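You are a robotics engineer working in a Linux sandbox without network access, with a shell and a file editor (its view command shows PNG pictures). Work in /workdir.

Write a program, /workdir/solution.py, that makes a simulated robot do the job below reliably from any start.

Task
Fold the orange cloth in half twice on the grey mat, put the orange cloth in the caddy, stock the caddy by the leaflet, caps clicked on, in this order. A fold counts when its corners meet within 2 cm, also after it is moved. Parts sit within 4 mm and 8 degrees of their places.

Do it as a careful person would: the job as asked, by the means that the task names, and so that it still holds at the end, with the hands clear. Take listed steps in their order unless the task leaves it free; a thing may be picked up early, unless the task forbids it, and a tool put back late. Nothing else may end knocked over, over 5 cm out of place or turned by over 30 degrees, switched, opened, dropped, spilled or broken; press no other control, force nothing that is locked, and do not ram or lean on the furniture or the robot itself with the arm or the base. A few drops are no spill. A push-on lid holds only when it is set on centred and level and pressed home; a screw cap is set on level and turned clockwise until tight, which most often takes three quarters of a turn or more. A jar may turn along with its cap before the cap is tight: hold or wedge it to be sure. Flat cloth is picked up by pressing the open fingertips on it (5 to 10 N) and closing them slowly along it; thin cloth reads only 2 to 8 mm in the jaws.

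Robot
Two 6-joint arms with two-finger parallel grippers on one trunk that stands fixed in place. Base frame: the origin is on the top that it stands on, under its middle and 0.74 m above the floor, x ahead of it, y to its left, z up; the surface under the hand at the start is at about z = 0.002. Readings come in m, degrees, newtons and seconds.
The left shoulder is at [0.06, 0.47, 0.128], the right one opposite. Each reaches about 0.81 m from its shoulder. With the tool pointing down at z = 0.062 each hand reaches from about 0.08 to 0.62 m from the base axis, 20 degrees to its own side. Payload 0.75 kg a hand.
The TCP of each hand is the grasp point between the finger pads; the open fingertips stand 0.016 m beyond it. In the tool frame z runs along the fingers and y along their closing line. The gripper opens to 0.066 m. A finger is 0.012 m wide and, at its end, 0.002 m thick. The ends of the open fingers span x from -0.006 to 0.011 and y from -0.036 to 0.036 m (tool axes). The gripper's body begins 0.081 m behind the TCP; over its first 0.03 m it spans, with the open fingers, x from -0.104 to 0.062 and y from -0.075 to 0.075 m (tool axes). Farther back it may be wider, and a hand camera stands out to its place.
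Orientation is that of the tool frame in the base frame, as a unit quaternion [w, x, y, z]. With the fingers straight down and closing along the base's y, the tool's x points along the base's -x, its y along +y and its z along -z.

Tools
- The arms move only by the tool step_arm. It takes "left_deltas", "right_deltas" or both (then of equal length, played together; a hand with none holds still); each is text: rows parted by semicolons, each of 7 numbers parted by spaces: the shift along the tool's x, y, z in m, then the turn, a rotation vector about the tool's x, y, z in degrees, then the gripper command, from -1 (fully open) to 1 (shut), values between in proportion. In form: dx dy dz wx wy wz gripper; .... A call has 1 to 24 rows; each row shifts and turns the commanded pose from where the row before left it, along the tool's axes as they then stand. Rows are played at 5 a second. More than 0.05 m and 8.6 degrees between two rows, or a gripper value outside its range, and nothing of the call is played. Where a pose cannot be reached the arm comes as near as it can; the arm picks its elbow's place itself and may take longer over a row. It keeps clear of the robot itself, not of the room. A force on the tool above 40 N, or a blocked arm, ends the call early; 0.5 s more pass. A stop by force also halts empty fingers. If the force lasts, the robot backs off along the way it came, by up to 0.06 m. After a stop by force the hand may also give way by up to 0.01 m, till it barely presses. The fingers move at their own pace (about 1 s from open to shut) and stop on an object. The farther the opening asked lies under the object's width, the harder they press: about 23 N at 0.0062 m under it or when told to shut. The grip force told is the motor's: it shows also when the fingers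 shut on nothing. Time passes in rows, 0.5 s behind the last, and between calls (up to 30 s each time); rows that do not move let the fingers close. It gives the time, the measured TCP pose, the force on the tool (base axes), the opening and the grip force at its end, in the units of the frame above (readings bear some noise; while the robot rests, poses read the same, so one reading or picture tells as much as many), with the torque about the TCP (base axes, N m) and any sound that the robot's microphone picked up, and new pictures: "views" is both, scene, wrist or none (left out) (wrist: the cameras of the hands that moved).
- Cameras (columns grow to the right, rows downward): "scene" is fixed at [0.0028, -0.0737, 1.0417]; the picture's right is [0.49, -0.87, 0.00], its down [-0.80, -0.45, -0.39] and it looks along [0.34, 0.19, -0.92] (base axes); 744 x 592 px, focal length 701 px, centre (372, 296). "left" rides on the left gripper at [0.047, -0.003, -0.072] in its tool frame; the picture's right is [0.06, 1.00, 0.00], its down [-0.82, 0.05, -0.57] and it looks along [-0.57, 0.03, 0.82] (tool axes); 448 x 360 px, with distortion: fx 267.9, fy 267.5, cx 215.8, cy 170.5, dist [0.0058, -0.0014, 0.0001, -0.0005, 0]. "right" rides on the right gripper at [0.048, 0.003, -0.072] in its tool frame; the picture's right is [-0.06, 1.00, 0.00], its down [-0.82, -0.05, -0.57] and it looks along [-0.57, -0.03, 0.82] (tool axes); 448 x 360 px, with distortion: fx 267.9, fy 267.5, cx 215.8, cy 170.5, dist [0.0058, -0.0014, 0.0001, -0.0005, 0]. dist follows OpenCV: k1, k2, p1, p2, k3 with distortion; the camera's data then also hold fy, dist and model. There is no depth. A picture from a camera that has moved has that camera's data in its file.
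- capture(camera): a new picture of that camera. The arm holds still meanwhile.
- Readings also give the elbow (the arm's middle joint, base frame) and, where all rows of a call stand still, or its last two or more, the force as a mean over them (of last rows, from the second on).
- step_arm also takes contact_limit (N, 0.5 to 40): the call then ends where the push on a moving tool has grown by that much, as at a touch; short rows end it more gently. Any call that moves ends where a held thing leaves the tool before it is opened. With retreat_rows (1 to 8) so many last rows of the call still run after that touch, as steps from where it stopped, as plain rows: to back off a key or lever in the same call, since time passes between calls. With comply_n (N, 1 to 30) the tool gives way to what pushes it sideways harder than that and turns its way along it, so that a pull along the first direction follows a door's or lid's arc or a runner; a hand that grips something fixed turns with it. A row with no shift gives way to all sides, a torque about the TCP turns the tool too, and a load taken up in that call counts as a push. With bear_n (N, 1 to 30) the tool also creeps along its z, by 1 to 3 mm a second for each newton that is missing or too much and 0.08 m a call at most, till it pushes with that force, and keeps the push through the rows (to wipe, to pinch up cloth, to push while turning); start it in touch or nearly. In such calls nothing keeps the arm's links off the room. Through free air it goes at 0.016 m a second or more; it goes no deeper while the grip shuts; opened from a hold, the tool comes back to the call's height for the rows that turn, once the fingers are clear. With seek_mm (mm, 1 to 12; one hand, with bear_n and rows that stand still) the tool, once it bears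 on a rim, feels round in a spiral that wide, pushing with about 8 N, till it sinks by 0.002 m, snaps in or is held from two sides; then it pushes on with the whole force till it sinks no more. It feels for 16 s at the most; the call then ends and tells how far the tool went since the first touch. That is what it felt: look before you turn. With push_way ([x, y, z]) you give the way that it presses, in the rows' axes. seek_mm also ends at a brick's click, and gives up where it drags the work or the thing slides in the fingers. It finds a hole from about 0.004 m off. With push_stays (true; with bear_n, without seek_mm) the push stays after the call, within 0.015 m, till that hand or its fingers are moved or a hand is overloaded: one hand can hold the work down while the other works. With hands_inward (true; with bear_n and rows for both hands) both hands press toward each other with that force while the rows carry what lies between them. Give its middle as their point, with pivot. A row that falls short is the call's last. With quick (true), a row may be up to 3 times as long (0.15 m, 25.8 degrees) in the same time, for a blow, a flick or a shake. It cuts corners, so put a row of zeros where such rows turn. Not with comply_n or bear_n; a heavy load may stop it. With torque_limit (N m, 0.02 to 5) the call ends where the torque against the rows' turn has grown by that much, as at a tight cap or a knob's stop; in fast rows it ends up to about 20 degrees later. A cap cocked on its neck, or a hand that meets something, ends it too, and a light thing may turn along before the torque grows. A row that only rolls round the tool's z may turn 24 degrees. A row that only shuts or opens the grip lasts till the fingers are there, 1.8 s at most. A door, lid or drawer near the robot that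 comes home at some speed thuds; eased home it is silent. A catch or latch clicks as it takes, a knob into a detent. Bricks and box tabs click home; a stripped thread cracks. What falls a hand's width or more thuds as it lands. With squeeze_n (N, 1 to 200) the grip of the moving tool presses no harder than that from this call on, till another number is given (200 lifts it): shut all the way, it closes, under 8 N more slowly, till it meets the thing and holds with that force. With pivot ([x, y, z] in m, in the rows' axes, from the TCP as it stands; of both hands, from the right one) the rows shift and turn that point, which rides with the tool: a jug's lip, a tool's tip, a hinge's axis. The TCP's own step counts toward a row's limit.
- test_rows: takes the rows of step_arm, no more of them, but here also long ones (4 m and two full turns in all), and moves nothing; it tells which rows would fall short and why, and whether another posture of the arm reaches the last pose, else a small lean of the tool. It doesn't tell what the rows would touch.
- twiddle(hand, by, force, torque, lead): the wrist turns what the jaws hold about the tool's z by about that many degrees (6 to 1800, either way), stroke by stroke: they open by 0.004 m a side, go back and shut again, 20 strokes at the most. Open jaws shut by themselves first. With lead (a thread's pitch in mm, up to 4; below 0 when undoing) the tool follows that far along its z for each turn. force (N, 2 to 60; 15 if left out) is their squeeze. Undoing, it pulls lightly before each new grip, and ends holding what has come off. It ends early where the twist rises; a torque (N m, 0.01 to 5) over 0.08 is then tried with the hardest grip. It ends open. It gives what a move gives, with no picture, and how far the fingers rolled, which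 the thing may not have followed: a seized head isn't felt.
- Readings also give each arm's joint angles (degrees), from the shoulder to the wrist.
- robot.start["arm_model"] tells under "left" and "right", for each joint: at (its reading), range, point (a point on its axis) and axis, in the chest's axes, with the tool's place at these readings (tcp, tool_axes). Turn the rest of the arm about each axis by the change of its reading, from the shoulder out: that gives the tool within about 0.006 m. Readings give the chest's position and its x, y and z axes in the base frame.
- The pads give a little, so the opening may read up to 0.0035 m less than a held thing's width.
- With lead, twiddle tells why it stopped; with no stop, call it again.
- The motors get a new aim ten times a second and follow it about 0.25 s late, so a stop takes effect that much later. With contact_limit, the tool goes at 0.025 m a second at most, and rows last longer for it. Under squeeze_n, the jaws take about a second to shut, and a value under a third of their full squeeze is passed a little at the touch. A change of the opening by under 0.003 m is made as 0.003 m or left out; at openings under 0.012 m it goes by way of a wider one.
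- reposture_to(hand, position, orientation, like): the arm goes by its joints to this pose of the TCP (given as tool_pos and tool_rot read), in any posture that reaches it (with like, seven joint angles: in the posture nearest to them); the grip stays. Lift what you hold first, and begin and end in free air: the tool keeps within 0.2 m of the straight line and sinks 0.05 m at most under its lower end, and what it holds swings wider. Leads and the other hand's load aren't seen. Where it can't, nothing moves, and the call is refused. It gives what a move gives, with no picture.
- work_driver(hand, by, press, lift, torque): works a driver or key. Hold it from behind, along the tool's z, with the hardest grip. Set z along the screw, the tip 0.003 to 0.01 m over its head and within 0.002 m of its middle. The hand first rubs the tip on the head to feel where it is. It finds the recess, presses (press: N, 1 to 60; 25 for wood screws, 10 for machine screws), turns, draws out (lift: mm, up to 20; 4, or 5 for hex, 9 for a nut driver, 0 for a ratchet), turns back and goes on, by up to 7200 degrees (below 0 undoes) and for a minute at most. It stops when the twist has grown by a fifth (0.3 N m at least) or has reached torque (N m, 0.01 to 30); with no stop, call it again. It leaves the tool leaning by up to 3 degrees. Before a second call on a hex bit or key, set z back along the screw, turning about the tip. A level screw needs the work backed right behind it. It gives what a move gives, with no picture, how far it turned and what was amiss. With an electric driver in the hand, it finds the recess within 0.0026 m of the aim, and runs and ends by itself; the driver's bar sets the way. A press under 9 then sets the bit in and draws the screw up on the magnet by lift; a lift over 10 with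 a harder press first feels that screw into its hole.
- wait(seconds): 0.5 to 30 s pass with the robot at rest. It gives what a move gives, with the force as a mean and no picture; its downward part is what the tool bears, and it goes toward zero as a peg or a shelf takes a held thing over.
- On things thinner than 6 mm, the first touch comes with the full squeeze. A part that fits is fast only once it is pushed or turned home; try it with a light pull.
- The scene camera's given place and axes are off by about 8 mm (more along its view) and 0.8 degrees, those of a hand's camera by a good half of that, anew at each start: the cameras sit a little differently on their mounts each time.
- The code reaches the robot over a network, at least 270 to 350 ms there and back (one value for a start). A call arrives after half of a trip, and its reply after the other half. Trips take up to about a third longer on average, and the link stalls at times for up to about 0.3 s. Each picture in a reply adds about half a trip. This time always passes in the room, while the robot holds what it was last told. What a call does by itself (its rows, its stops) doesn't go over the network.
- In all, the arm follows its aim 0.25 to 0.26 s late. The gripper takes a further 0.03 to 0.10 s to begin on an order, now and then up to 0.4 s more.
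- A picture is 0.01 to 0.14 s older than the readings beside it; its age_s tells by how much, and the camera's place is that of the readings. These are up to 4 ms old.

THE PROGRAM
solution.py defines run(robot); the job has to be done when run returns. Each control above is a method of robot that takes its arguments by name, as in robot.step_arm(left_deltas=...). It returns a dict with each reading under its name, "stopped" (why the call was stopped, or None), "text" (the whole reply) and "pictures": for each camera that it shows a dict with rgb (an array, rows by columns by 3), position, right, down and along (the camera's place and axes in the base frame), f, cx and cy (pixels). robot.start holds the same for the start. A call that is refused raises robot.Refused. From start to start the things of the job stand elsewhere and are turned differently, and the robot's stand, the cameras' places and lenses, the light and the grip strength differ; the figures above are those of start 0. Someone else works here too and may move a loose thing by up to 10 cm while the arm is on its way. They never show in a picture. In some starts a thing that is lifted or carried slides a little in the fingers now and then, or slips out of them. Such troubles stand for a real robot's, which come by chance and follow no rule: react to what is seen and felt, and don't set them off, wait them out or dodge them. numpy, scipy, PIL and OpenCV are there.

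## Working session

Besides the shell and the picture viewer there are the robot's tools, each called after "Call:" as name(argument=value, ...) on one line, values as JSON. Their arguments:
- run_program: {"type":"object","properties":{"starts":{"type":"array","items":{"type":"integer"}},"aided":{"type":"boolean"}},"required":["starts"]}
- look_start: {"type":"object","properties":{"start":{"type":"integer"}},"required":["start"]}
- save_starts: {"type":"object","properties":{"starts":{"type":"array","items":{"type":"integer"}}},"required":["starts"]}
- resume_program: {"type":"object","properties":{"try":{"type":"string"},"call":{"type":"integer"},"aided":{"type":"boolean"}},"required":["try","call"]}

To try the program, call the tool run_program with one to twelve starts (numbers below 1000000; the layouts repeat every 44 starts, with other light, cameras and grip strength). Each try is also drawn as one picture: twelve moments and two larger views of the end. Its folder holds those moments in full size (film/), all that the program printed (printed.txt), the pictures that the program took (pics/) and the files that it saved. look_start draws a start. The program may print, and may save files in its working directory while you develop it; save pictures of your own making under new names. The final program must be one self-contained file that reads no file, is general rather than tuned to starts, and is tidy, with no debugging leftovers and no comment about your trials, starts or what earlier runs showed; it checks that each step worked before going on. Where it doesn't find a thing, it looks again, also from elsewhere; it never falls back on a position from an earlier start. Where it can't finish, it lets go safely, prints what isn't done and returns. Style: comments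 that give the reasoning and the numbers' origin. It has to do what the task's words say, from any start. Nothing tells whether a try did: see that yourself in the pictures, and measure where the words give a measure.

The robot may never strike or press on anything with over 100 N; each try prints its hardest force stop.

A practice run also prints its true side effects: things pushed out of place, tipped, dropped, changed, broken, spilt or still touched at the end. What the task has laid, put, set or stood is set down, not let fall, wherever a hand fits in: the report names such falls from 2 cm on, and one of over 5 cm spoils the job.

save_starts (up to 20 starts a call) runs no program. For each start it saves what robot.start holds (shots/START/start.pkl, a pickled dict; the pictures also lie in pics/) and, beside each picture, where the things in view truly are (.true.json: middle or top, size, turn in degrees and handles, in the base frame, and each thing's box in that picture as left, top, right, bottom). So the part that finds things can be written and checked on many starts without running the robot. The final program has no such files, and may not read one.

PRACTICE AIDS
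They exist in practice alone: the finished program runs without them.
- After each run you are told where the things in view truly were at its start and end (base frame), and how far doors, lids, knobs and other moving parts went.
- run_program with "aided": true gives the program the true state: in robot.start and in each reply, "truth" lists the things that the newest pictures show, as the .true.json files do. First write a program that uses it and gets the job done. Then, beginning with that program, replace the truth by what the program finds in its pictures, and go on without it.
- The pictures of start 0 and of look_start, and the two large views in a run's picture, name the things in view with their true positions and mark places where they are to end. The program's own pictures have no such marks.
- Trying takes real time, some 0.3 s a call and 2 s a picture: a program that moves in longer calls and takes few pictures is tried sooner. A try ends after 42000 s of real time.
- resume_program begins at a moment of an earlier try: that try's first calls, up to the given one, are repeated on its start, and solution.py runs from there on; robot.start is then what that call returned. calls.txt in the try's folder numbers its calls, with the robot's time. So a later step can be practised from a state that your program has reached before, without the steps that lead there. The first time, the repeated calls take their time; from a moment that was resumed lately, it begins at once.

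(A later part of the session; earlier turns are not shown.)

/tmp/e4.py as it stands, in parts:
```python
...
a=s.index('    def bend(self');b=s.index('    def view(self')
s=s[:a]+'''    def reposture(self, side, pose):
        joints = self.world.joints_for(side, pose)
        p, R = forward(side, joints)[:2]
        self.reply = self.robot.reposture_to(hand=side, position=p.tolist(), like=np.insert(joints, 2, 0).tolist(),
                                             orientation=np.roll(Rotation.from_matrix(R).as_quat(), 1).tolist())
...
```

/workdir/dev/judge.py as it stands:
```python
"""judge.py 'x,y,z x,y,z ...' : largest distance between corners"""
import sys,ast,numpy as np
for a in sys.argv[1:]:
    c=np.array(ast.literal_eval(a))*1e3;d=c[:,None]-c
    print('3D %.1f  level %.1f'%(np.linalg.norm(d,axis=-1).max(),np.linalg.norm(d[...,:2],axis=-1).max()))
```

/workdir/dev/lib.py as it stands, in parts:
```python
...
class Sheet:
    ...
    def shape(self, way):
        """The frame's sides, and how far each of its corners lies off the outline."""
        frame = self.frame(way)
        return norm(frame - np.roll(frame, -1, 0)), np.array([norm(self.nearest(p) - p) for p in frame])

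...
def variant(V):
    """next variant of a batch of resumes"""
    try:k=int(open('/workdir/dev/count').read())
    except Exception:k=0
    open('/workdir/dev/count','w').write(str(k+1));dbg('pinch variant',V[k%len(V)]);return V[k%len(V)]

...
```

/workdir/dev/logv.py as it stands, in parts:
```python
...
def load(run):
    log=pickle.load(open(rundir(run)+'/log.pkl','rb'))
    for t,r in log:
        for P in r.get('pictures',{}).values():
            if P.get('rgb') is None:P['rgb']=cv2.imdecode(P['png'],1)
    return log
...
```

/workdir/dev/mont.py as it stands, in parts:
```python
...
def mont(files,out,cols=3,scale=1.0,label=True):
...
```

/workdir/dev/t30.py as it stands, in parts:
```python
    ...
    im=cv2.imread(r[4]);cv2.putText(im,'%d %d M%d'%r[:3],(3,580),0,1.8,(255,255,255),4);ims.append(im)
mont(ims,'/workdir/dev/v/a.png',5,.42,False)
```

Call:
run_program(starts=[26,27,28,29,30,31])

```text
start 26: the program ran to its end; ended at 784 s after 310 calls; force stops 0; side effects: none; picture: runs/163_start26/film.png
truly, at the start (base frame, m): orange cloth middle [0.41, -0.164, 0.02], its own corners [[0.296, -0.158, 0.006], [0.368, -0.199, 0.003], [0.502, -0.23, 0.005], [0.457, -0.039, 0.004]], 33% lying open; grey mat top [0.375, -0.145, 0.002], turned -90.0 degrees; caddy top [0.446, 0.2, 0.004], turned -90.0 degrees; white spray bottle middle [0.21, 0.31, 0.048], turned -156.0 degrees; red air blower middle [0.145, 0.14, 0.059], turned -133.0 degrees; yellow swab tube middle [0.031, 0.17, 0.039], turned 147.0 degrees; green putty pot middle [0.238, 0.153, 0.022], turned 71.0 degrees; blue bottle cap middle [0.507, 0.447, 0.015], turned -132.0 degrees; black tube cap middle [0.127, 0.273, 0.009], turned 101.0 degrees; green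 pot lid middle [0.244, 0.389, 0.008], turned 141.0 degrees; teal cleaning caddy middle [0.415, 0.2, 0.017], turned -90.0 degrees; leaflet middle [0.646, 0.281, 0.133], turned -90.0 degrees
truly, at the end (base frame, m): orange cloth middle [0.449, 0.221, 0.009], its own corners [[0.391, 0.154, 0.008], [0.398, 0.15, 0.009], [0.393, 0.141, 0.005], [0.398, 0.142, 0.008]], 26% lying open; grey mat top [0.375, -0.145, 0.002], turned -90.0 degrees; caddy top [0.445, 0.199, 0.004], turned -90.0 degrees; white spray bottle middle [0.319, 0.27, 0.052], turned -150.0 degrees; red air blower middle [0.319, 0.219, 0.063], turned -112.0 degrees; yellow swab tube middle [0.322, 0.17, 0.043], turned -28.0 degrees; green putty pot middle [0.319, 0.129, 0.026], turned 17.0 degrees; blue bottle cap middle [0.319, 0.27, 0.091], turned -21.0 degrees; black tube cap middle [0.322, 0.17, 0.081], turned 82.0 degrees; green pot lid middle [0.319, 0.129, 0.048], turned 81.0 degrees; red data lead middle [0.233, -0.453, 0.002]; yellow data lead middle [0.33, -0.453, 0.002]; yellow data plug middle [0.306, -0.545, 0.004], turned 90.0 degrees; yellow data plug middle [0.354, -0.545, 0.004], turned 90.0 degrees; blue data lead middle [0.427, -0.453, 0.002]; blue data plug middle [0.403, -0.545, 0.004], turned 90.0 degrees

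start 27: the program ran to its end; ended at 2144 s after 764 calls; force stops 0; side effects: none; picture: runs/163_start27/film.png
truly, at the start (base frame, m): orange cloth middle [0.399, -0.179, 0.021], its own corners [[0.29, -0.17, 0.003], [0.356, -0.221, 0.003], [0.517, -0.229, 0.005], [0.423, -0.075, 0.005]], 31% lying open; caddy top [0.446, 0.15, 0.004], turned -90.0 degrees; white spray bottle middle [0.272, 0.295, 0.048], turned 31.0 degrees; red air blower middle [0.156, 0.067, 0.059], turned 109.0 degrees; yellow swab tube middle [0.194, 0.203, 0.039], turned 142.0 degrees; green putty pot middle [0.233, 0.03, 0.023], turned -34.0 degrees; blue bottle cap middle [0.443, 0.358, 0.015], turned 84.0 degrees; black tube cap middle [0.212, 0.356, 0.009], turned 93.0 degrees; green pot lid middle [0.438, 0.297, 0.008], turned -71.0 degrees; teal cleaning caddy middle [0.415, 0.15, 0.017], turned -90.0 degrees; leaflet middle [0.644, 0.235, 0.133], turned -90.0 degrees
truly, at the end (base frame, m): orange cloth middle [0.441, 0.163, 0.011], its own corners [[0.385, 0.082, 0.009], [0.392, 0.09, 0.005], [0.39, 0.094, 0.005], [0.392, 0.09, 0.02]], 26% lying open; grey mat top [0.375, -0.195, 0.002], turned -90.0 degrees; caddy top [0.444, 0.152, 0.004], turned -91.0 degrees; white spray bottle middle [0.319, 0.224, 0.052], turned 25.0 degrees; red air blower middle [0.318, 0.171, 0.063], turned 135.0 degrees; yellow swab tube middle [0.318, 0.125, 0.043], turned 134.0 degrees; green putty pot middle [0.318, 0.083, 0.026], turned -23.0 degrees; blue bottle cap middle [0.319, 0.224, 0.091], turned 91.0 degrees; black tube cap middle [0.318, 0.125, 0.081], turned 46.0 degrees; green pot lid middle [0.318, 0.083, 0.048], turned -67.0 degrees; yellow data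 lead middle [0.33, -0.503, 0.002]; red data lead middle [0.233, -0.503, 0.002]; yellow data plug middle [0.306, -0.595, 0.004], turned 90.0 degrees; blue data lead middle [0.427, -0.503, 0.002]; yellow data plug middle [0.354, -0.595, 0.004], turned 90.0 degrees; blue data plug middle [0.403, -0.595, 0.004], turned 90.0 degrees

start 28: the program ran to its end; ended at 2933 s after 1170 calls; force stops 8, the hardest at 44 N; side effects: none; picture: runs/163_start28/film.png
truly, at the start (base frame, m): orange cloth middle [0.42, -0.222, 0.02], its own corners [[0.317, -0.196, 0.006], [0.374, -0.253, 0.003], [0.51, -0.303, 0.005], [0.471, -0.116, 0.014]], 29% lying open; grey mat top [0.375, -0.145, 0.002], turned -90.0 degrees; caddy top [0.446, 0.2, 0.004], turned -90.0 degrees; white spray bottle middle [0.082, 0.113, 0.048], turned -115.0 degrees; red air blower middle [0.221, 0.18, 0.059], turned 69.0 degrees; yellow swab tube middle [0.444, 0.399, 0.039], turned 101.0 degrees; green putty pot middle [0.145, 0.134, 0.022], turned 16.0 degrees; blue bottle cap middle [0.386, 0.37, 0.015], turned -39.0 degrees; black tube cap middle [0.158, 0.359, 0.009], turned -80.0 degrees; green pot lid middle [0.115, 0.269, 0.008], turned 134.0 degrees; teal cleaning caddy middle [0.415, 0.2, 0.017], turned -90.0 degrees; leaflet middle [0.644, 0.285, 0.133], turned -90.0 degrees
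truly, at the end (base frame, m): orange cloth middle [0.445, 0.222, 0.01], its own corners [[0.37, 0.171, 0.014], [0.386, 0.154, 0.005], [0.387, 0.152, 0.016], [0.387, 0.15, 0.013]], 26% lying open; grey mat top [0.375, -0.145, 0.002], turned -90.0 degrees; caddy top [0.444, 0.197, 0.004], turned -91.0 degrees; white spray bottle middle [0.319, 0.27, 0.052], turned -140.0 degrees; red air blower middle [0.318, 0.219, 0.063], turned 76.0 degrees; yellow swab tube middle [0.318, 0.172, 0.043], turned -159.0 degrees; green putty pot middle [0.057, 0.223, 0.017], turned -90.0 degrees; blue bottle cap middle [0.319, 0.269, 0.092], turned -108.0 degrees; black tube cap middle [0.318, 0.172, 0.081], turned -114.0 degrees; green pot lid middle [0.069, 0.267, 0.018], turned -90.0 degrees; red data lead middle [0.233, -0.453, 0.002]; yellow data lead middle [0.33, -0.453, 0.002]; red data plug middle [0.257, -0.545, 0.004], turned 90.0 degrees; yellow data plug middle [0.306, -0.545, 0.004], turned 90.0 degrees; yellow data plug middle [0.354, -0.545, 0.004], turned 90.0 degrees; blue data lead middle [0.427, -0.453, 0.002]
Not done: lid (the lid is not in its place).

start 29: the program ran to its end; ended at 798 s after 319 calls; force stops 0; side effects: none; picture: runs/163_start29/film.png
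truly, at the start (base frame, m): orange cloth middle [0.435, -0.134, 0.019], its own corners [[0.32, -0.126, 0.003], [0.383, -0.17, 0.003], [0.484, -0.237, 0.003], [0.503, -0.011, 0.004]], 41% lying open; grey mat top [0.375, -0.145, 0.002], turned -90.0 degrees; caddy top [0.446, 0.2, 0.004], turned -90.0 degrees; white spray bottle middle [0.097, 0.248, 0.048], turned -63.0 degrees; red air blower middle [0.238, 0.086, 0.059], turned 36.0 degrees; yellow swab tube middle [0.18, 0.255, 0.039], turned 149.0 degrees; green putty pot middle [0.167, 0.11, 0.022], turned 8.0 degrees; blue bottle cap middle [0.445, 0.49, 0.015], turned -136.0 degrees; black tube cap middle [0.406, 0.35, 0.009], turned 55.0 degrees; green pot lid middle [0.495, 0.36, 0.008], turned -22.0 degrees; teal cleaning caddy middle [0.415, 0.2, 0.017], turned -90.0 degrees; leaflet middle [0.644, 0.285, 0.133], turned -90.0 degrees
truly, at the end (base frame, m): orange cloth middle [0.447, 0.213, 0.009], its own corners [[0.388, 0.14, 0.011], [0.398, 0.139, 0.011], [0.39, 0.14, 0.005], [0.39, 0.14, 0.009]], 25% lying open; grey mat top [0.375, -0.145, 0.002], turned -90.0 degrees; caddy top [0.445, 0.201, 0.004], turned -91.0 degrees; white spray bottle middle [0.322, 0.274, 0.052], turned -63.0 degrees; red air blower middle [0.318, 0.223, 0.063], turned 46.0 degrees; yellow swab tube middle [0.32, 0.172, 0.043], turned -59.0 degrees; green putty pot middle [0.319, 0.133, 0.026], turned 19.0 degrees; blue bottle cap middle [0.322, 0.274, 0.091], turned -174.0 degrees; black tube cap middle [0.32, 0.172, 0.081], turned 46.0 degrees; green pot lid middle [0.319, 0.133, 0.048], turned -151.0 degrees; red data lead middle [0.233, -0.453, 0.002]; yellow data lead middle [0.33, -0.453, 0.002]; red data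 plug middle [0.257, -0.545, 0.004], turned 90.0 degrees; yellow data plug middle [0.306, -0.545, 0.004], turned 90.0 degrees; yellow data plug middle [0.354, -0.545, 0.004], turned 90.0 degrees; blue data lead middle [0.427, -0.453, 0.002]

start 30: the program ran to its end; ended at 1173 s after 520 calls; force stops 1, the hardest at 40 N; side effects: none; picture: runs/163_start30/film.png
truly, at the start (base frame, m): orange cloth middle [0.416, -0.237, 0.02], its own corners [[0.307, -0.212, 0.009], [0.371, -0.271, 0.003], [0.483, -0.318, 0.003], [0.46, -0.115, 0.004]], 34% lying open; grey mat top [0.375, -0.195, 0.002], turned -90.0 degrees; caddy top [0.377, 0.14, 0.005], turned -10.0 degrees; white spray bottle middle [0.358, 0.37, 0.048], turned 158.0 degrees; red air blower middle [0.099, 0.088, 0.059], turned 126.0 degrees; yellow swab tube middle [0.187, 0.274, 0.039], turned 134.0 degrees; green putty pot middle [0.136, 0.215, 0.022], turned 131.0 degrees; blue bottle cap middle [0.447, 0.283, 0.015], turned -98.0 degrees; black tube cap middle [0.44, 0.327, 0.009], turned -89.0 degrees; green pot lid middle [0.132, -0.082, 0.008], turned -154.0 degrees; leaflet middle [0.644, 0.235, 0.133], turned -90.0 degrees; teal cleaning caddy middle [0.372, 0.11, 0.018], turned -10.0 degrees
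truly, at the end (base frame, m): orange cloth middle [0.379, 0.156, 0.009], its own corners [[0.313, 0.087, 0.009], [0.312, 0.096, 0.015], [0.318, 0.092, 0.015], [0.313, 0.087, 0.006]], 26% lying open; caddy top [0.378, 0.141, 0.005], turned -9.0 degrees; white spray bottle middle [0.29, 0.031, 0.054], turned 112.0 degrees; red air blower middle [0.34, 0.022, 0.065], turned -88.0 degrees; yellow swab tube middle [0.387, 0.014, 0.045], turned -14.0 degrees; green putty pot middle [0.429, 0.007, 0.028], turned 10.0 degrees; blue bottle cap middle [0.29, 0.031, 0.093], turned -99.0 degrees; black tube cap middle [0.387, 0.015, 0.083], turned -125.0 degrees; green pot lid middle [0.429, 0.007, 0.05], turned -126.0 degrees; red data lead middle [0.233, -0.503, 0.002]; yellow data lead middle [0.33, -0.503, 0.002]; red data plug middle [0.257, -0.595, 0.004], turned 90.0 degrees; yellow data plug middle [0.306, -0.595, 0.004], turned 90.0 degrees; red data plug middle [0.209, -0.595, 0.004], turned 90.0 degrees; blue data lead middle [0.427, -0.503, 0.002]; yellow data plug middle [0.354, -0.595, 0.004], turned 90.0 degrees

start 31: the program ran to its end; ended at 1621 s after 620 calls; force stops 0; side effects: none; picture: runs/163_start31/film.png
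truly, at the start (base frame, m): orange cloth middle [0.441, -0.073, 0.02], its own corners [[0.327, -0.066, 0.007], [0.399, -0.112, 0.003], [0.522, -0.149, 0.004], [0.481, 0.056, 0.004]], 35% lying open; grey mat top [0.375, -0.145, 0.002], turned -90.0 degrees; caddy top [0.446, 0.2, 0.004], turned -90.0 degrees; white spray bottle middle [0.126, 0.123, 0.048], turned -122.0 degrees; red air blower middle [0.462, 0.408, 0.059], turned 39.0 degrees; yellow swab tube middle [0.297, 0.396, 0.039], turned 16.0 degrees; green putty pot middle [0.228, 0.396, 0.022], turned -33.0 degrees; blue bottle cap middle [0.482, 0.336, 0.015], turned -76.0 degrees; black tube cap middle [0.395, 0.335, 0.009], turned -88.0 degrees; green pot lid middle [0.138, 0.237, 0.008], turned -139.0 degrees; teal cleaning caddy middle [0.415, 0.2, 0.017], turned -90.0 degrees; leaflet middle [0.646, 0.321, 0.133], turned -90.0 degrees
truly, at the end (base frame, m): orange cloth middle [0.454, 0.213, 0.009], its own corners [[0.409, 0.133, 0.009], [0.396, 0.138, 0.011], [0.403, 0.137, 0.016], [0.42, 0.145, 0.007]], 26% lying open; grey mat top [0.375, -0.145, 0.002], turned -90.0 degrees; caddy top [0.446, 0.2, 0.004], turned -90.0 degrees; white spray bottle middle [0.32, 0.271, 0.052], turned -81.0 degrees; red air blower middle [0.321, 0.219, 0.063], turned -6.0 degrees; yellow swab tube middle [0.322, 0.169, 0.043], turned 122.0 degrees; green putty pot middle [0.32, 0.129, 0.026], turned -75.0 degrees; blue bottle cap middle [0.32, 0.271, 0.091], turned -5.0 degrees; black tube cap middle [0.322, 0.169, 0.081], turned 110.0 degrees; green pot lid middle [0.32, 0.129, 0.048], turned -156.0 degrees; red data lead middle [0.233, -0.453, 0.002]; yellow data lead middle [0.33, -0.453, 0.002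]; red data plug middle [0.257, -0.545, 0.004], turned 90.0 degrees; yellow data plug middle [0.306, -0.545, 0.004], turned 90.0 degrees; yellow data plug middle [0.354, -0.545, 0.004], turned 90.0 degrees; blue data lead middle [0.427, -0.453, 0.002]
```

```bash
cd /workdir; python dev/judge.py "[[0.391, 0.154, 0.008], [0.398, 0.15, 0.009], [0.393, 0.141, 0.005], [0.398, 0.142, 0.008]]" "[[0.385, 0.082, 0.009], [0.392, 0.09, 0.005], [0.39, 0.094, 0.005], [0.392, 0.09, 0.02]]" "[[0.37, 0.171, 0.014], [0.386, 0.154, 0.005], [0.387, 0.152, 0.016], [0.387, 0.15, 0.013]]" "[[0.388, 0.14, 0.011], [0.398, 0.139, 0.011], [0.39, 0.14, 0.005], [0.39, 0.14, 0.009]]" "[[0.313, 0.087, 0.009], [0.312, 0.096, 0.015], [0.318, 0.092, 0.015], [0.313, 0.087, 0.006]]" "[[0.409, 0.133, 0.009], [0.396, 0.138, 0.011], [0.403, 0.137, 0.016], [0.42, 0.145, 0.007]]"; ls runs/163_start28 runs/163_start28/film; ls runs/163_start28/pics | wc -l; head -c 900 runs/163_start28/calls.txt; cp -r runs/163_start28/printed.txt /tmp/; cat /tmp/printed.txt
```

```text
3D 13.9  level 13.9
3D 15.7  level 13.0
3D 27.0  level 27.0
3D 10.0  level 10.0
3D 12.8  level 9.1
3D 25.3  level 25.0
runs/163_start28:
calls.txt
film
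film.png
pics
printed.txt
solution.py

runs/163_start28/film:
00_0s.png
01_57s.png
02_154s.png
03_251s.png
04_399s.png
05_776s.png
06_956s.png
07_1315s.png
08_1622s.png
09_1998s.png
10_2727s.png
11_2933s.png
626
1 2.8 s step_arm
2 4.1 s step_arm
3 7.0 s step_arm
4 10.2 s step_arm
5 15.2 s step_arm
6 21.5 s step_arm
7 22.7 s step_arm
8 26.5 s step_arm
9 36.3 s step_arm
10 39.4 s step_arm
11 43.3 s step_arm
12 47.2 s step_arm
13 51.1 s step_arm
14 57.0 s step_arm
15 58.3 s step_arm
16 62.6 s step_arm
17 65.6 s step_arm
18 67.7 s step_arm
19 71.5 s step_arm
20 75.3 s step_arm
21 78.8 s step_arm
22 84.7 s step_arm
23 87.8 s step_arm
24 90.2 s step_arm
25 93.1 s step_arm
26 100.5 s step_arm
27 104.4 s step_arm
28 108.2 s step_arm
29 116.8 s step_arm
30 119.3 s step_arm
31 120.5 s step_arm
32 122.0 s step_arm
33 124.1 s step_arm
34 126.7 s step_arm
35 129.1 s step_arm
36 131.7 s step_arm
37 133.7 s step_arm
38 138.2 s step_arm
39 144.0 s step_arm
40 145.7 s step_arm
41 148.0 s step_arm
42 154.2 s step_arm
43 156.1 s step_arm
44 157.6 s step_arm
45 159.5 s step_arm
46 164.6 s step_arm
47 168.4 s step_aNot done: lid (the lid is not in its place).
```

View /workdir/runs/163_start28/film.png

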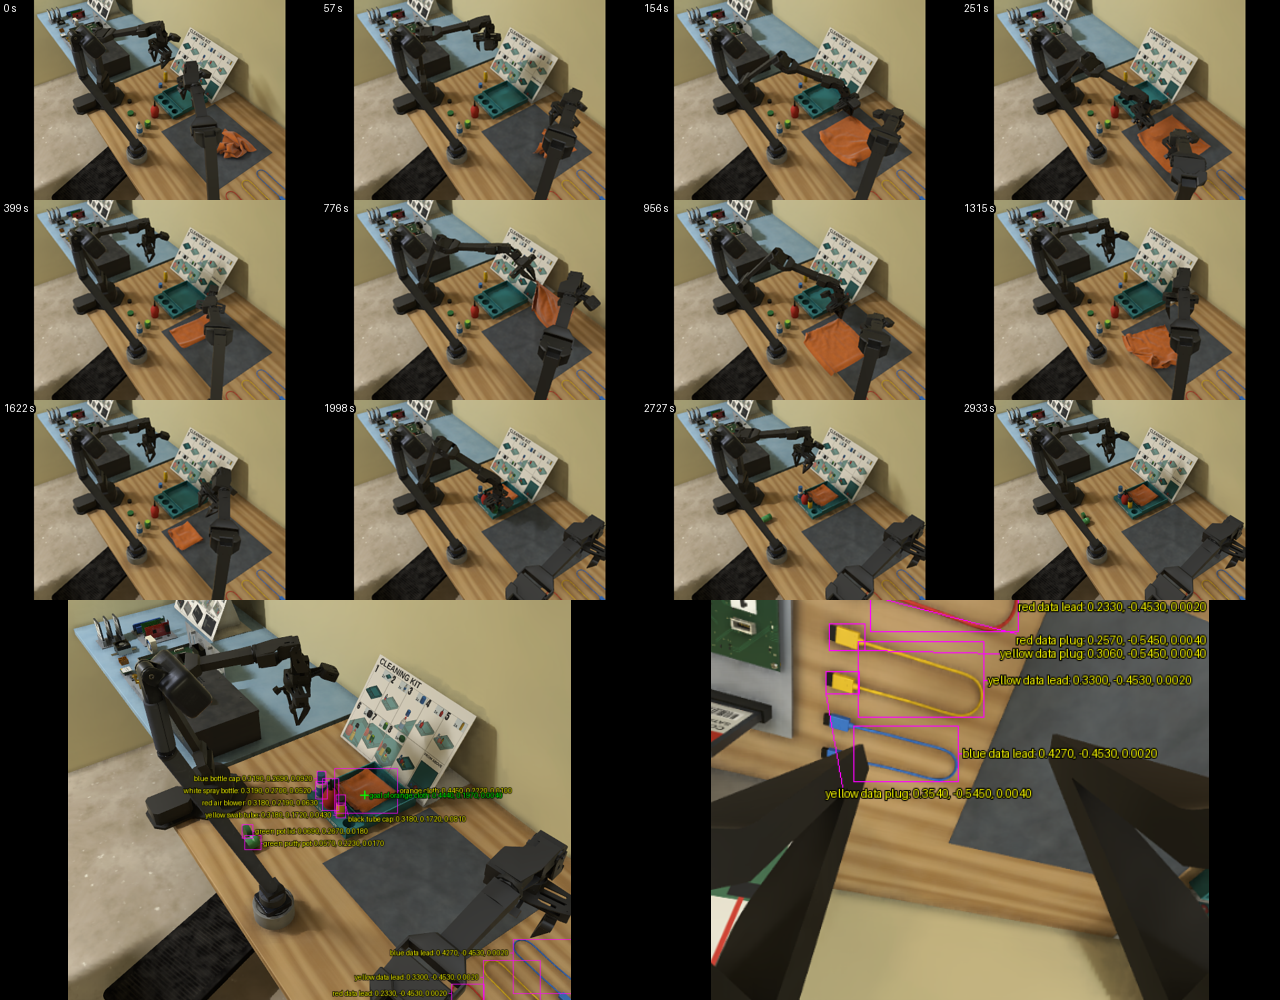

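```bash
cd /workdir && ls runs/163_start28/pics | head -12; cat runs/163_start28/pics/$(ls runs/163_start28/pics | grep json | sed -n 8p); echo; cat dev/mont.py; for s in 27 28 31; do ls runs/163_start$s/pics | grep -c png;  ls runs/163_start$s/pics | tail -2; done; grep -v "step_arm$" runs/163_start28/calls.txt | head -30
```

```text
000_left.json
000_left.png
000_right.json
000_right.png
000_scene.json
000_scene.png
002_left.json
002_left.png
002_right.json
002_right.png
003_left.json
003_left.png
{"position": [0.3081, 0.2231, 0.3509], "right": [0.7189, 0.695, 0.0134], "down": [0.6343, -0.6636, 0.3967], "along": [0.2846, -0.2767, -0.9179], "f": 267.9, "cx": 215.8, "cy": 170.5, "fy": 267.5, "dist": [0.0058, -0.0014, 0.0001, -0.0005, 0], "model": "radial", "age_s": 0.019}
import sys,cv2,numpy as np
def mont(files,out,cols=3,scale=1.0,label=True):
    ims=[]
    for f in files:
        im=cv2.imread(f) if isinstance(f,str) else f
        if scale!=1: im=cv2.resize(im,None,fx=scale,fy=scale,interpolation=cv2.INTER_AREA if scale<1 else cv2.INTER_CUBIC)
        if label and isinstance(f,str):
            im=im.copy(); t='/'.join(f.split('/')[-3:]).replace('/pics','').replace('.png','')
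            cv2.putText(im,t,(3,14),0,0.45,(0,0,0),3);cv2.putText(im,t,(3,14),0,0.45,(0,255,255),1)
        ims.append(im)
    h=max(i.shape[0] for i in ims);w=max(i.shape[1] for i in ims)
    rows=(len(ims)+cols-1)//cols
    M=np.zeros((rows*h,cols*w,3),np.uint8)
    for k,i in enumerate(ims): M[k//cols*h:k//cols*h+i.shape[0],k%cols*w:k%cols*w+i.shape[1]]=i
    cv2.imwrite(out,M)
if __name__=='__main__':
    mont(sys.argv[4:],sys.argv[1],int(sys.argv[2]),float(sys.argv[3]))
264
817_left.json
817_left.png
313
943_left.json
943_left.png
220
668_left.json
668_left.png
```

```bash
cd /workdir && cat > dev/pv.py <<'EOF'
"""pv.py run filter cols scale [from to] : contact sheet of a run's own pictures"""
import sys,glob,json,cv2,numpy as np;sys.path.insert(0,'/workdir/dev')
from mont import mont
d='/workdir/runs/'+sys.argv[1];lo,hi=(int(sys.argv[5]),int(sys.argv[6])) if len(sys.argv)>5 else (29,9999)
P=sorted((int(f.split('/')[-1].split('_')[0]),f.split('_')[-1][:-5],f) for f in glob.glob(d+'/pics/*.json'))
ims=[];last=-9
for n,side,f in P:
    if not lo<=n<=hi or side=='scene':continue
    j=json.load(open(f));z=j['position'][2];im=cv2.imread(f[:-5]+'.png')
    if sys.argv[2]=='cloth':
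        if side!='right' or .14<z<.27 or (z<=.14 and (j['position'][0]>.2 or j['along'][0]<.5)):continue
        if z>.27:
            again=n-last<=2;last=n
            if again:continue
    elif sys.argv[2]!='all' and side!=sys.argv[2]:continue
    s=float(sys.argv[4]);im=cv2.resize(im,None,fx=s,fy=s,interpolation=cv2.INTER_AREA);cv2.putText(im,'%d%s'%(n,side[0]),(2,14),0,.5,(0,0,0),3);cv2.putText(im,'%d%s'%(n,side[0]),(2,14),0,.5,(0,255,255),1);ims.append(im)
mont(ims,'/workdir/dev/v/a.png',int(sys.argv[3]),1,False);print(len(ims))
EOF
python dev/pv.py 163_start28 cloth 9 .46
```

```text
32
```

View /workdir/dev/v/a.png

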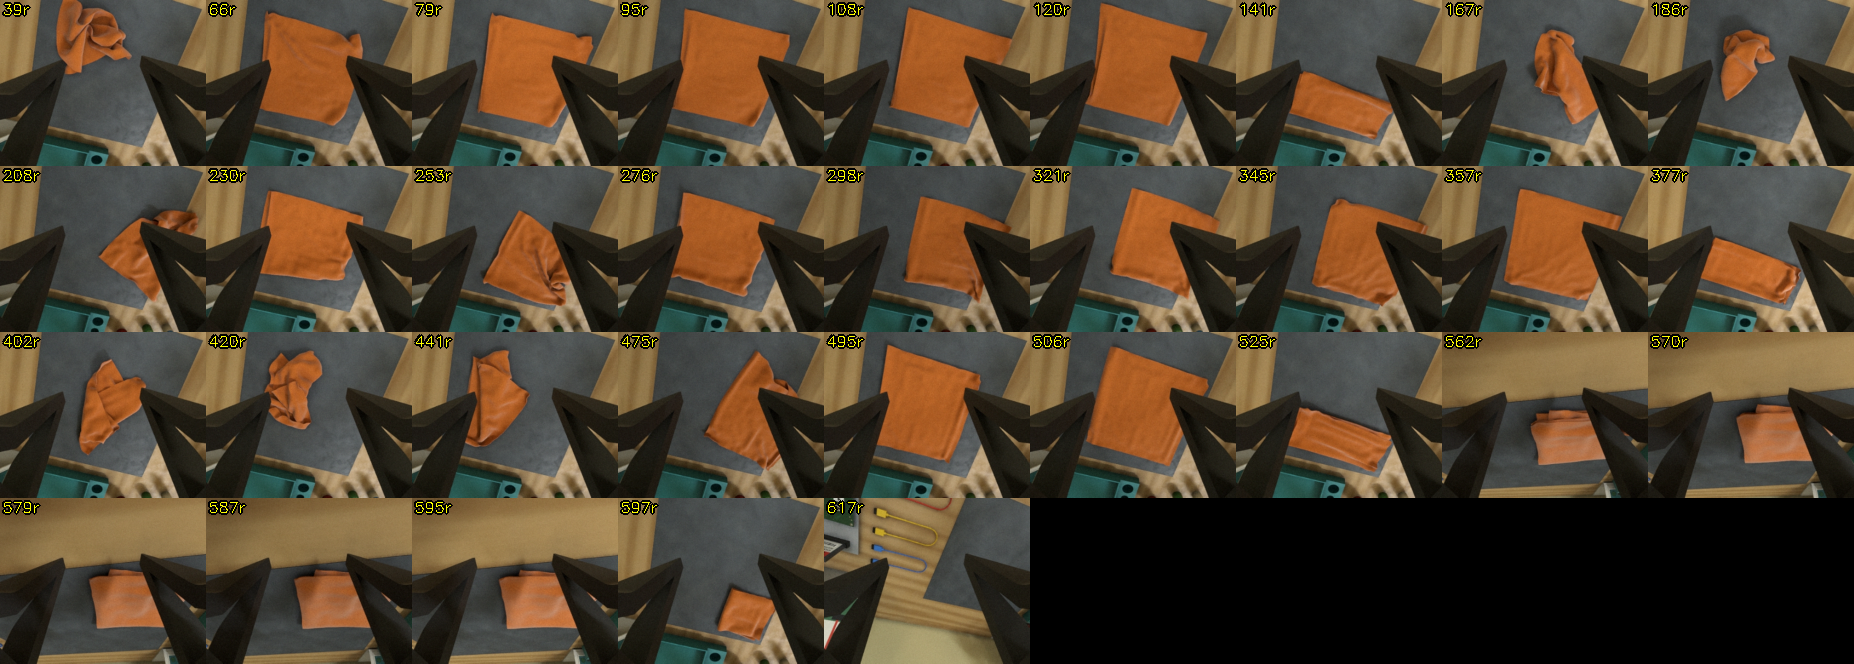

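```bash
cd /workdir && python dev/pv.py 163_start27 cloth 12 .34 && cp dev/v/a.png dev/v/b.png && python dev/pv.py 163_start31 cloth 12 .34 && python -c "
import cv2,numpy as np
a,b=cv2.imread('dev/v/b.png'),cv2.imread('dev/v/a.png');cv2.imwrite('dev/v/a.png',np.vstack([a,np.zeros((20,a.shape[1],3),np.uint8),b]))"
```

```text
33
33
```

View /workdir/dev/v/a.png

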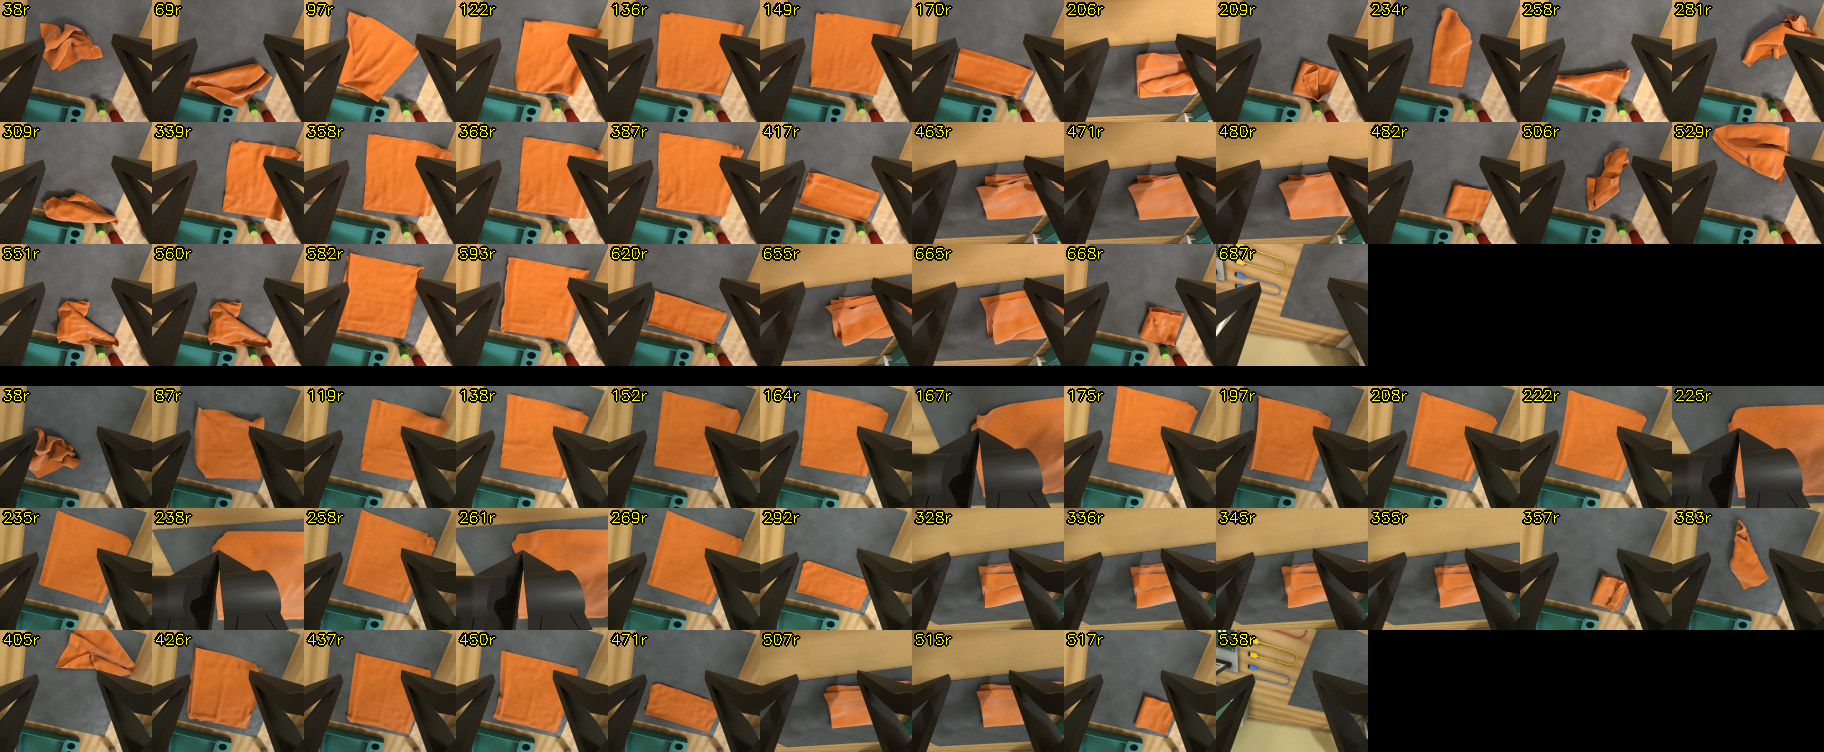

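```bash
cd /workdir && ls runs/163_start27/pics | grep png | awk -F_ '$1>=168 && $1<=212' | tr '\n' ' '; echo; ls runs/163_start31/pics | grep png | awk -F_ '$1>=290 && $1<=360' | tr '\n' ' '; python - <<'EOF'
import sys;sys.path.insert(0,'dev')
from mont import mont
import glob
def g(s,ns):return [f for n in ns for f in sorted(glob.glob('runs/163_start%d/pics/%03d_*.png'%(s,n)))][:9]
mont(g(27,[171,175,176,206,210])+g(31,[293,297,298,328,358])+g(28,[142])+g(27,[483])+g(31,[472,515]),'dev/v/a.png',4,1.0)
EOF
```

```text
170_left.png 170_right.png 171_right.png 172_right.png 176_left.png 206_right.png 209_left.png 209_right.png 210_right.png 211_right.png 212_left.png 212_right.png 
292_left.png 292_right.png 293_right.png 294_right.png 297_left.png 328_right.png 336_right.png 345_right.png 355_right.png 357_left.png 357_right.png 358_right.png 359_right.png 360_left.png 360_right.png 
```

View /workdir/dev/v/a.png

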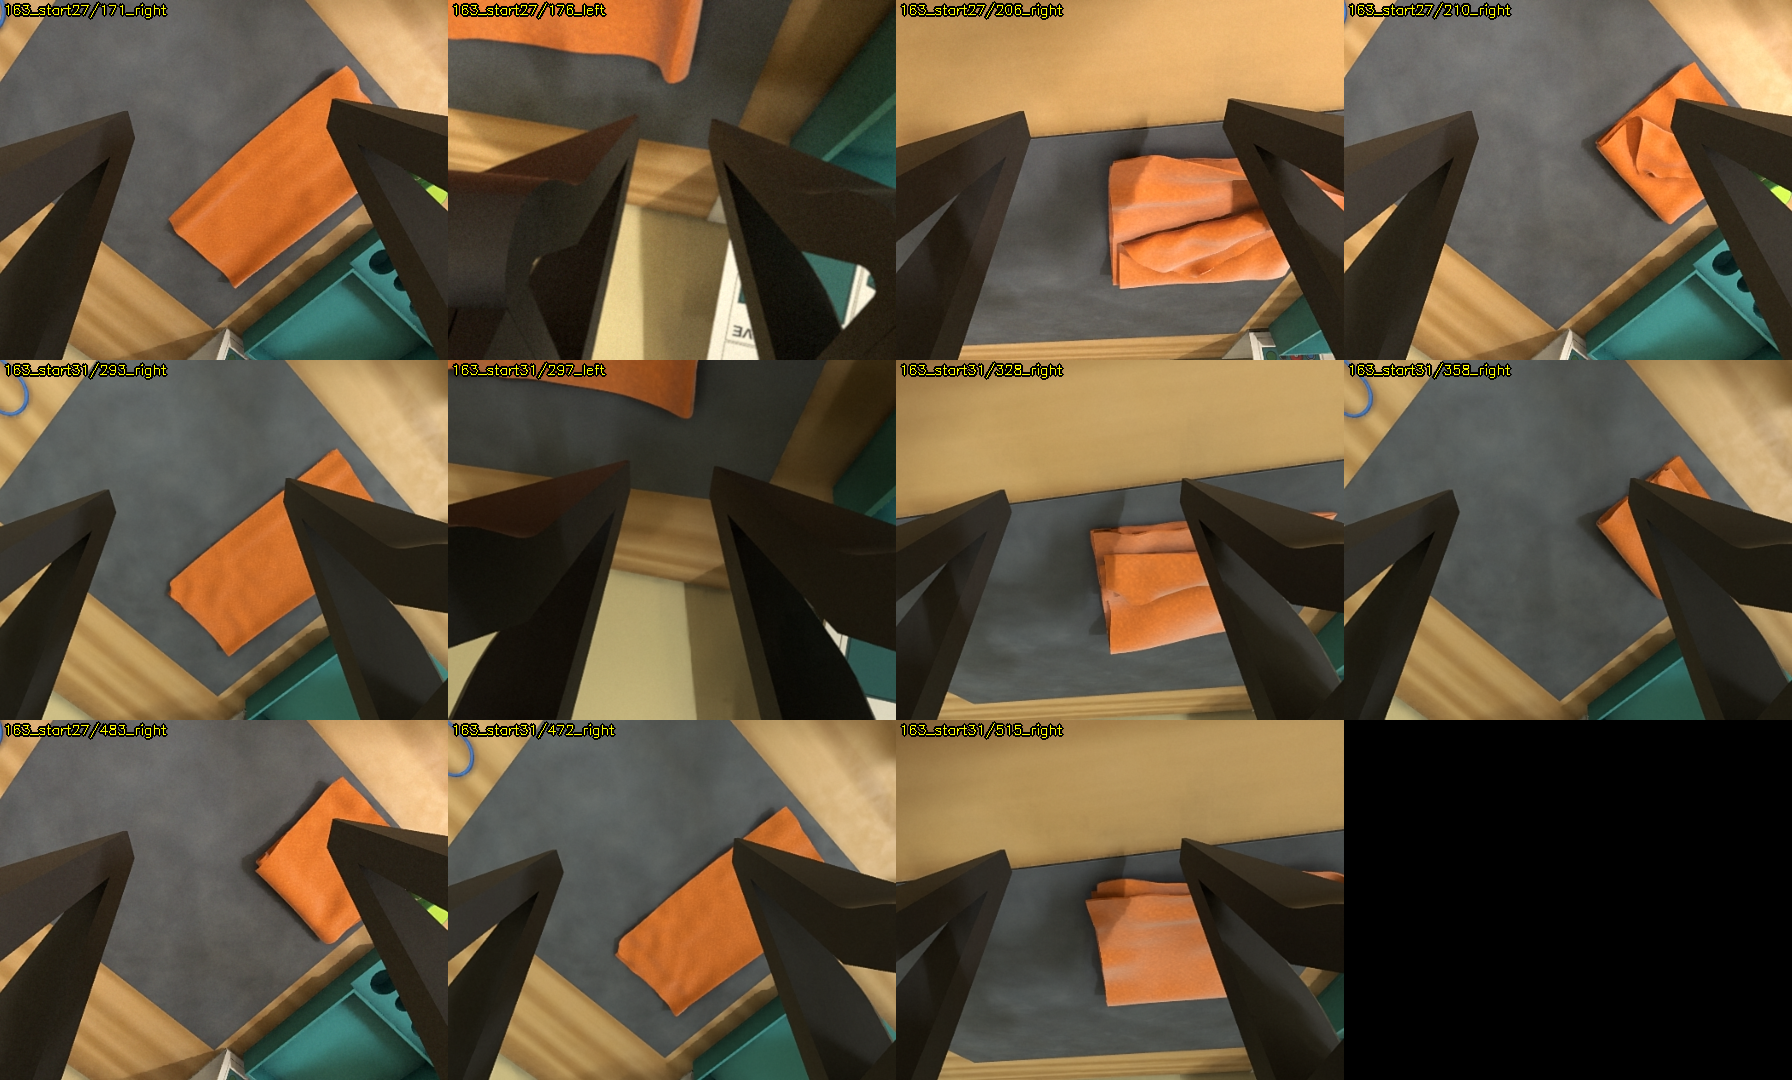

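```bash
cd /workdir; ls runs | tail -12; wc -l src/*.py; cat runs/163_start28/printed.txt | head -60
```

```text
157_start67
158_start108
159_start108
160_start108
161_start108
162_start58
163_start26
163_start27
163_start28
163_start29
163_start30
163_start31
   173 src/a_kin.py
   487 src/b_view.py
   229 src/c_arm.py
   194 src/d_room.py
   269 src/e_find.py
   179 src/f_sheet.py
   221 src/g_cloth.py
   475 src/g_fold.py
   462 src/h_stock.py
    27 src/i_run.py
  2716 total
Not done: lid (the lid is not in its place).
```

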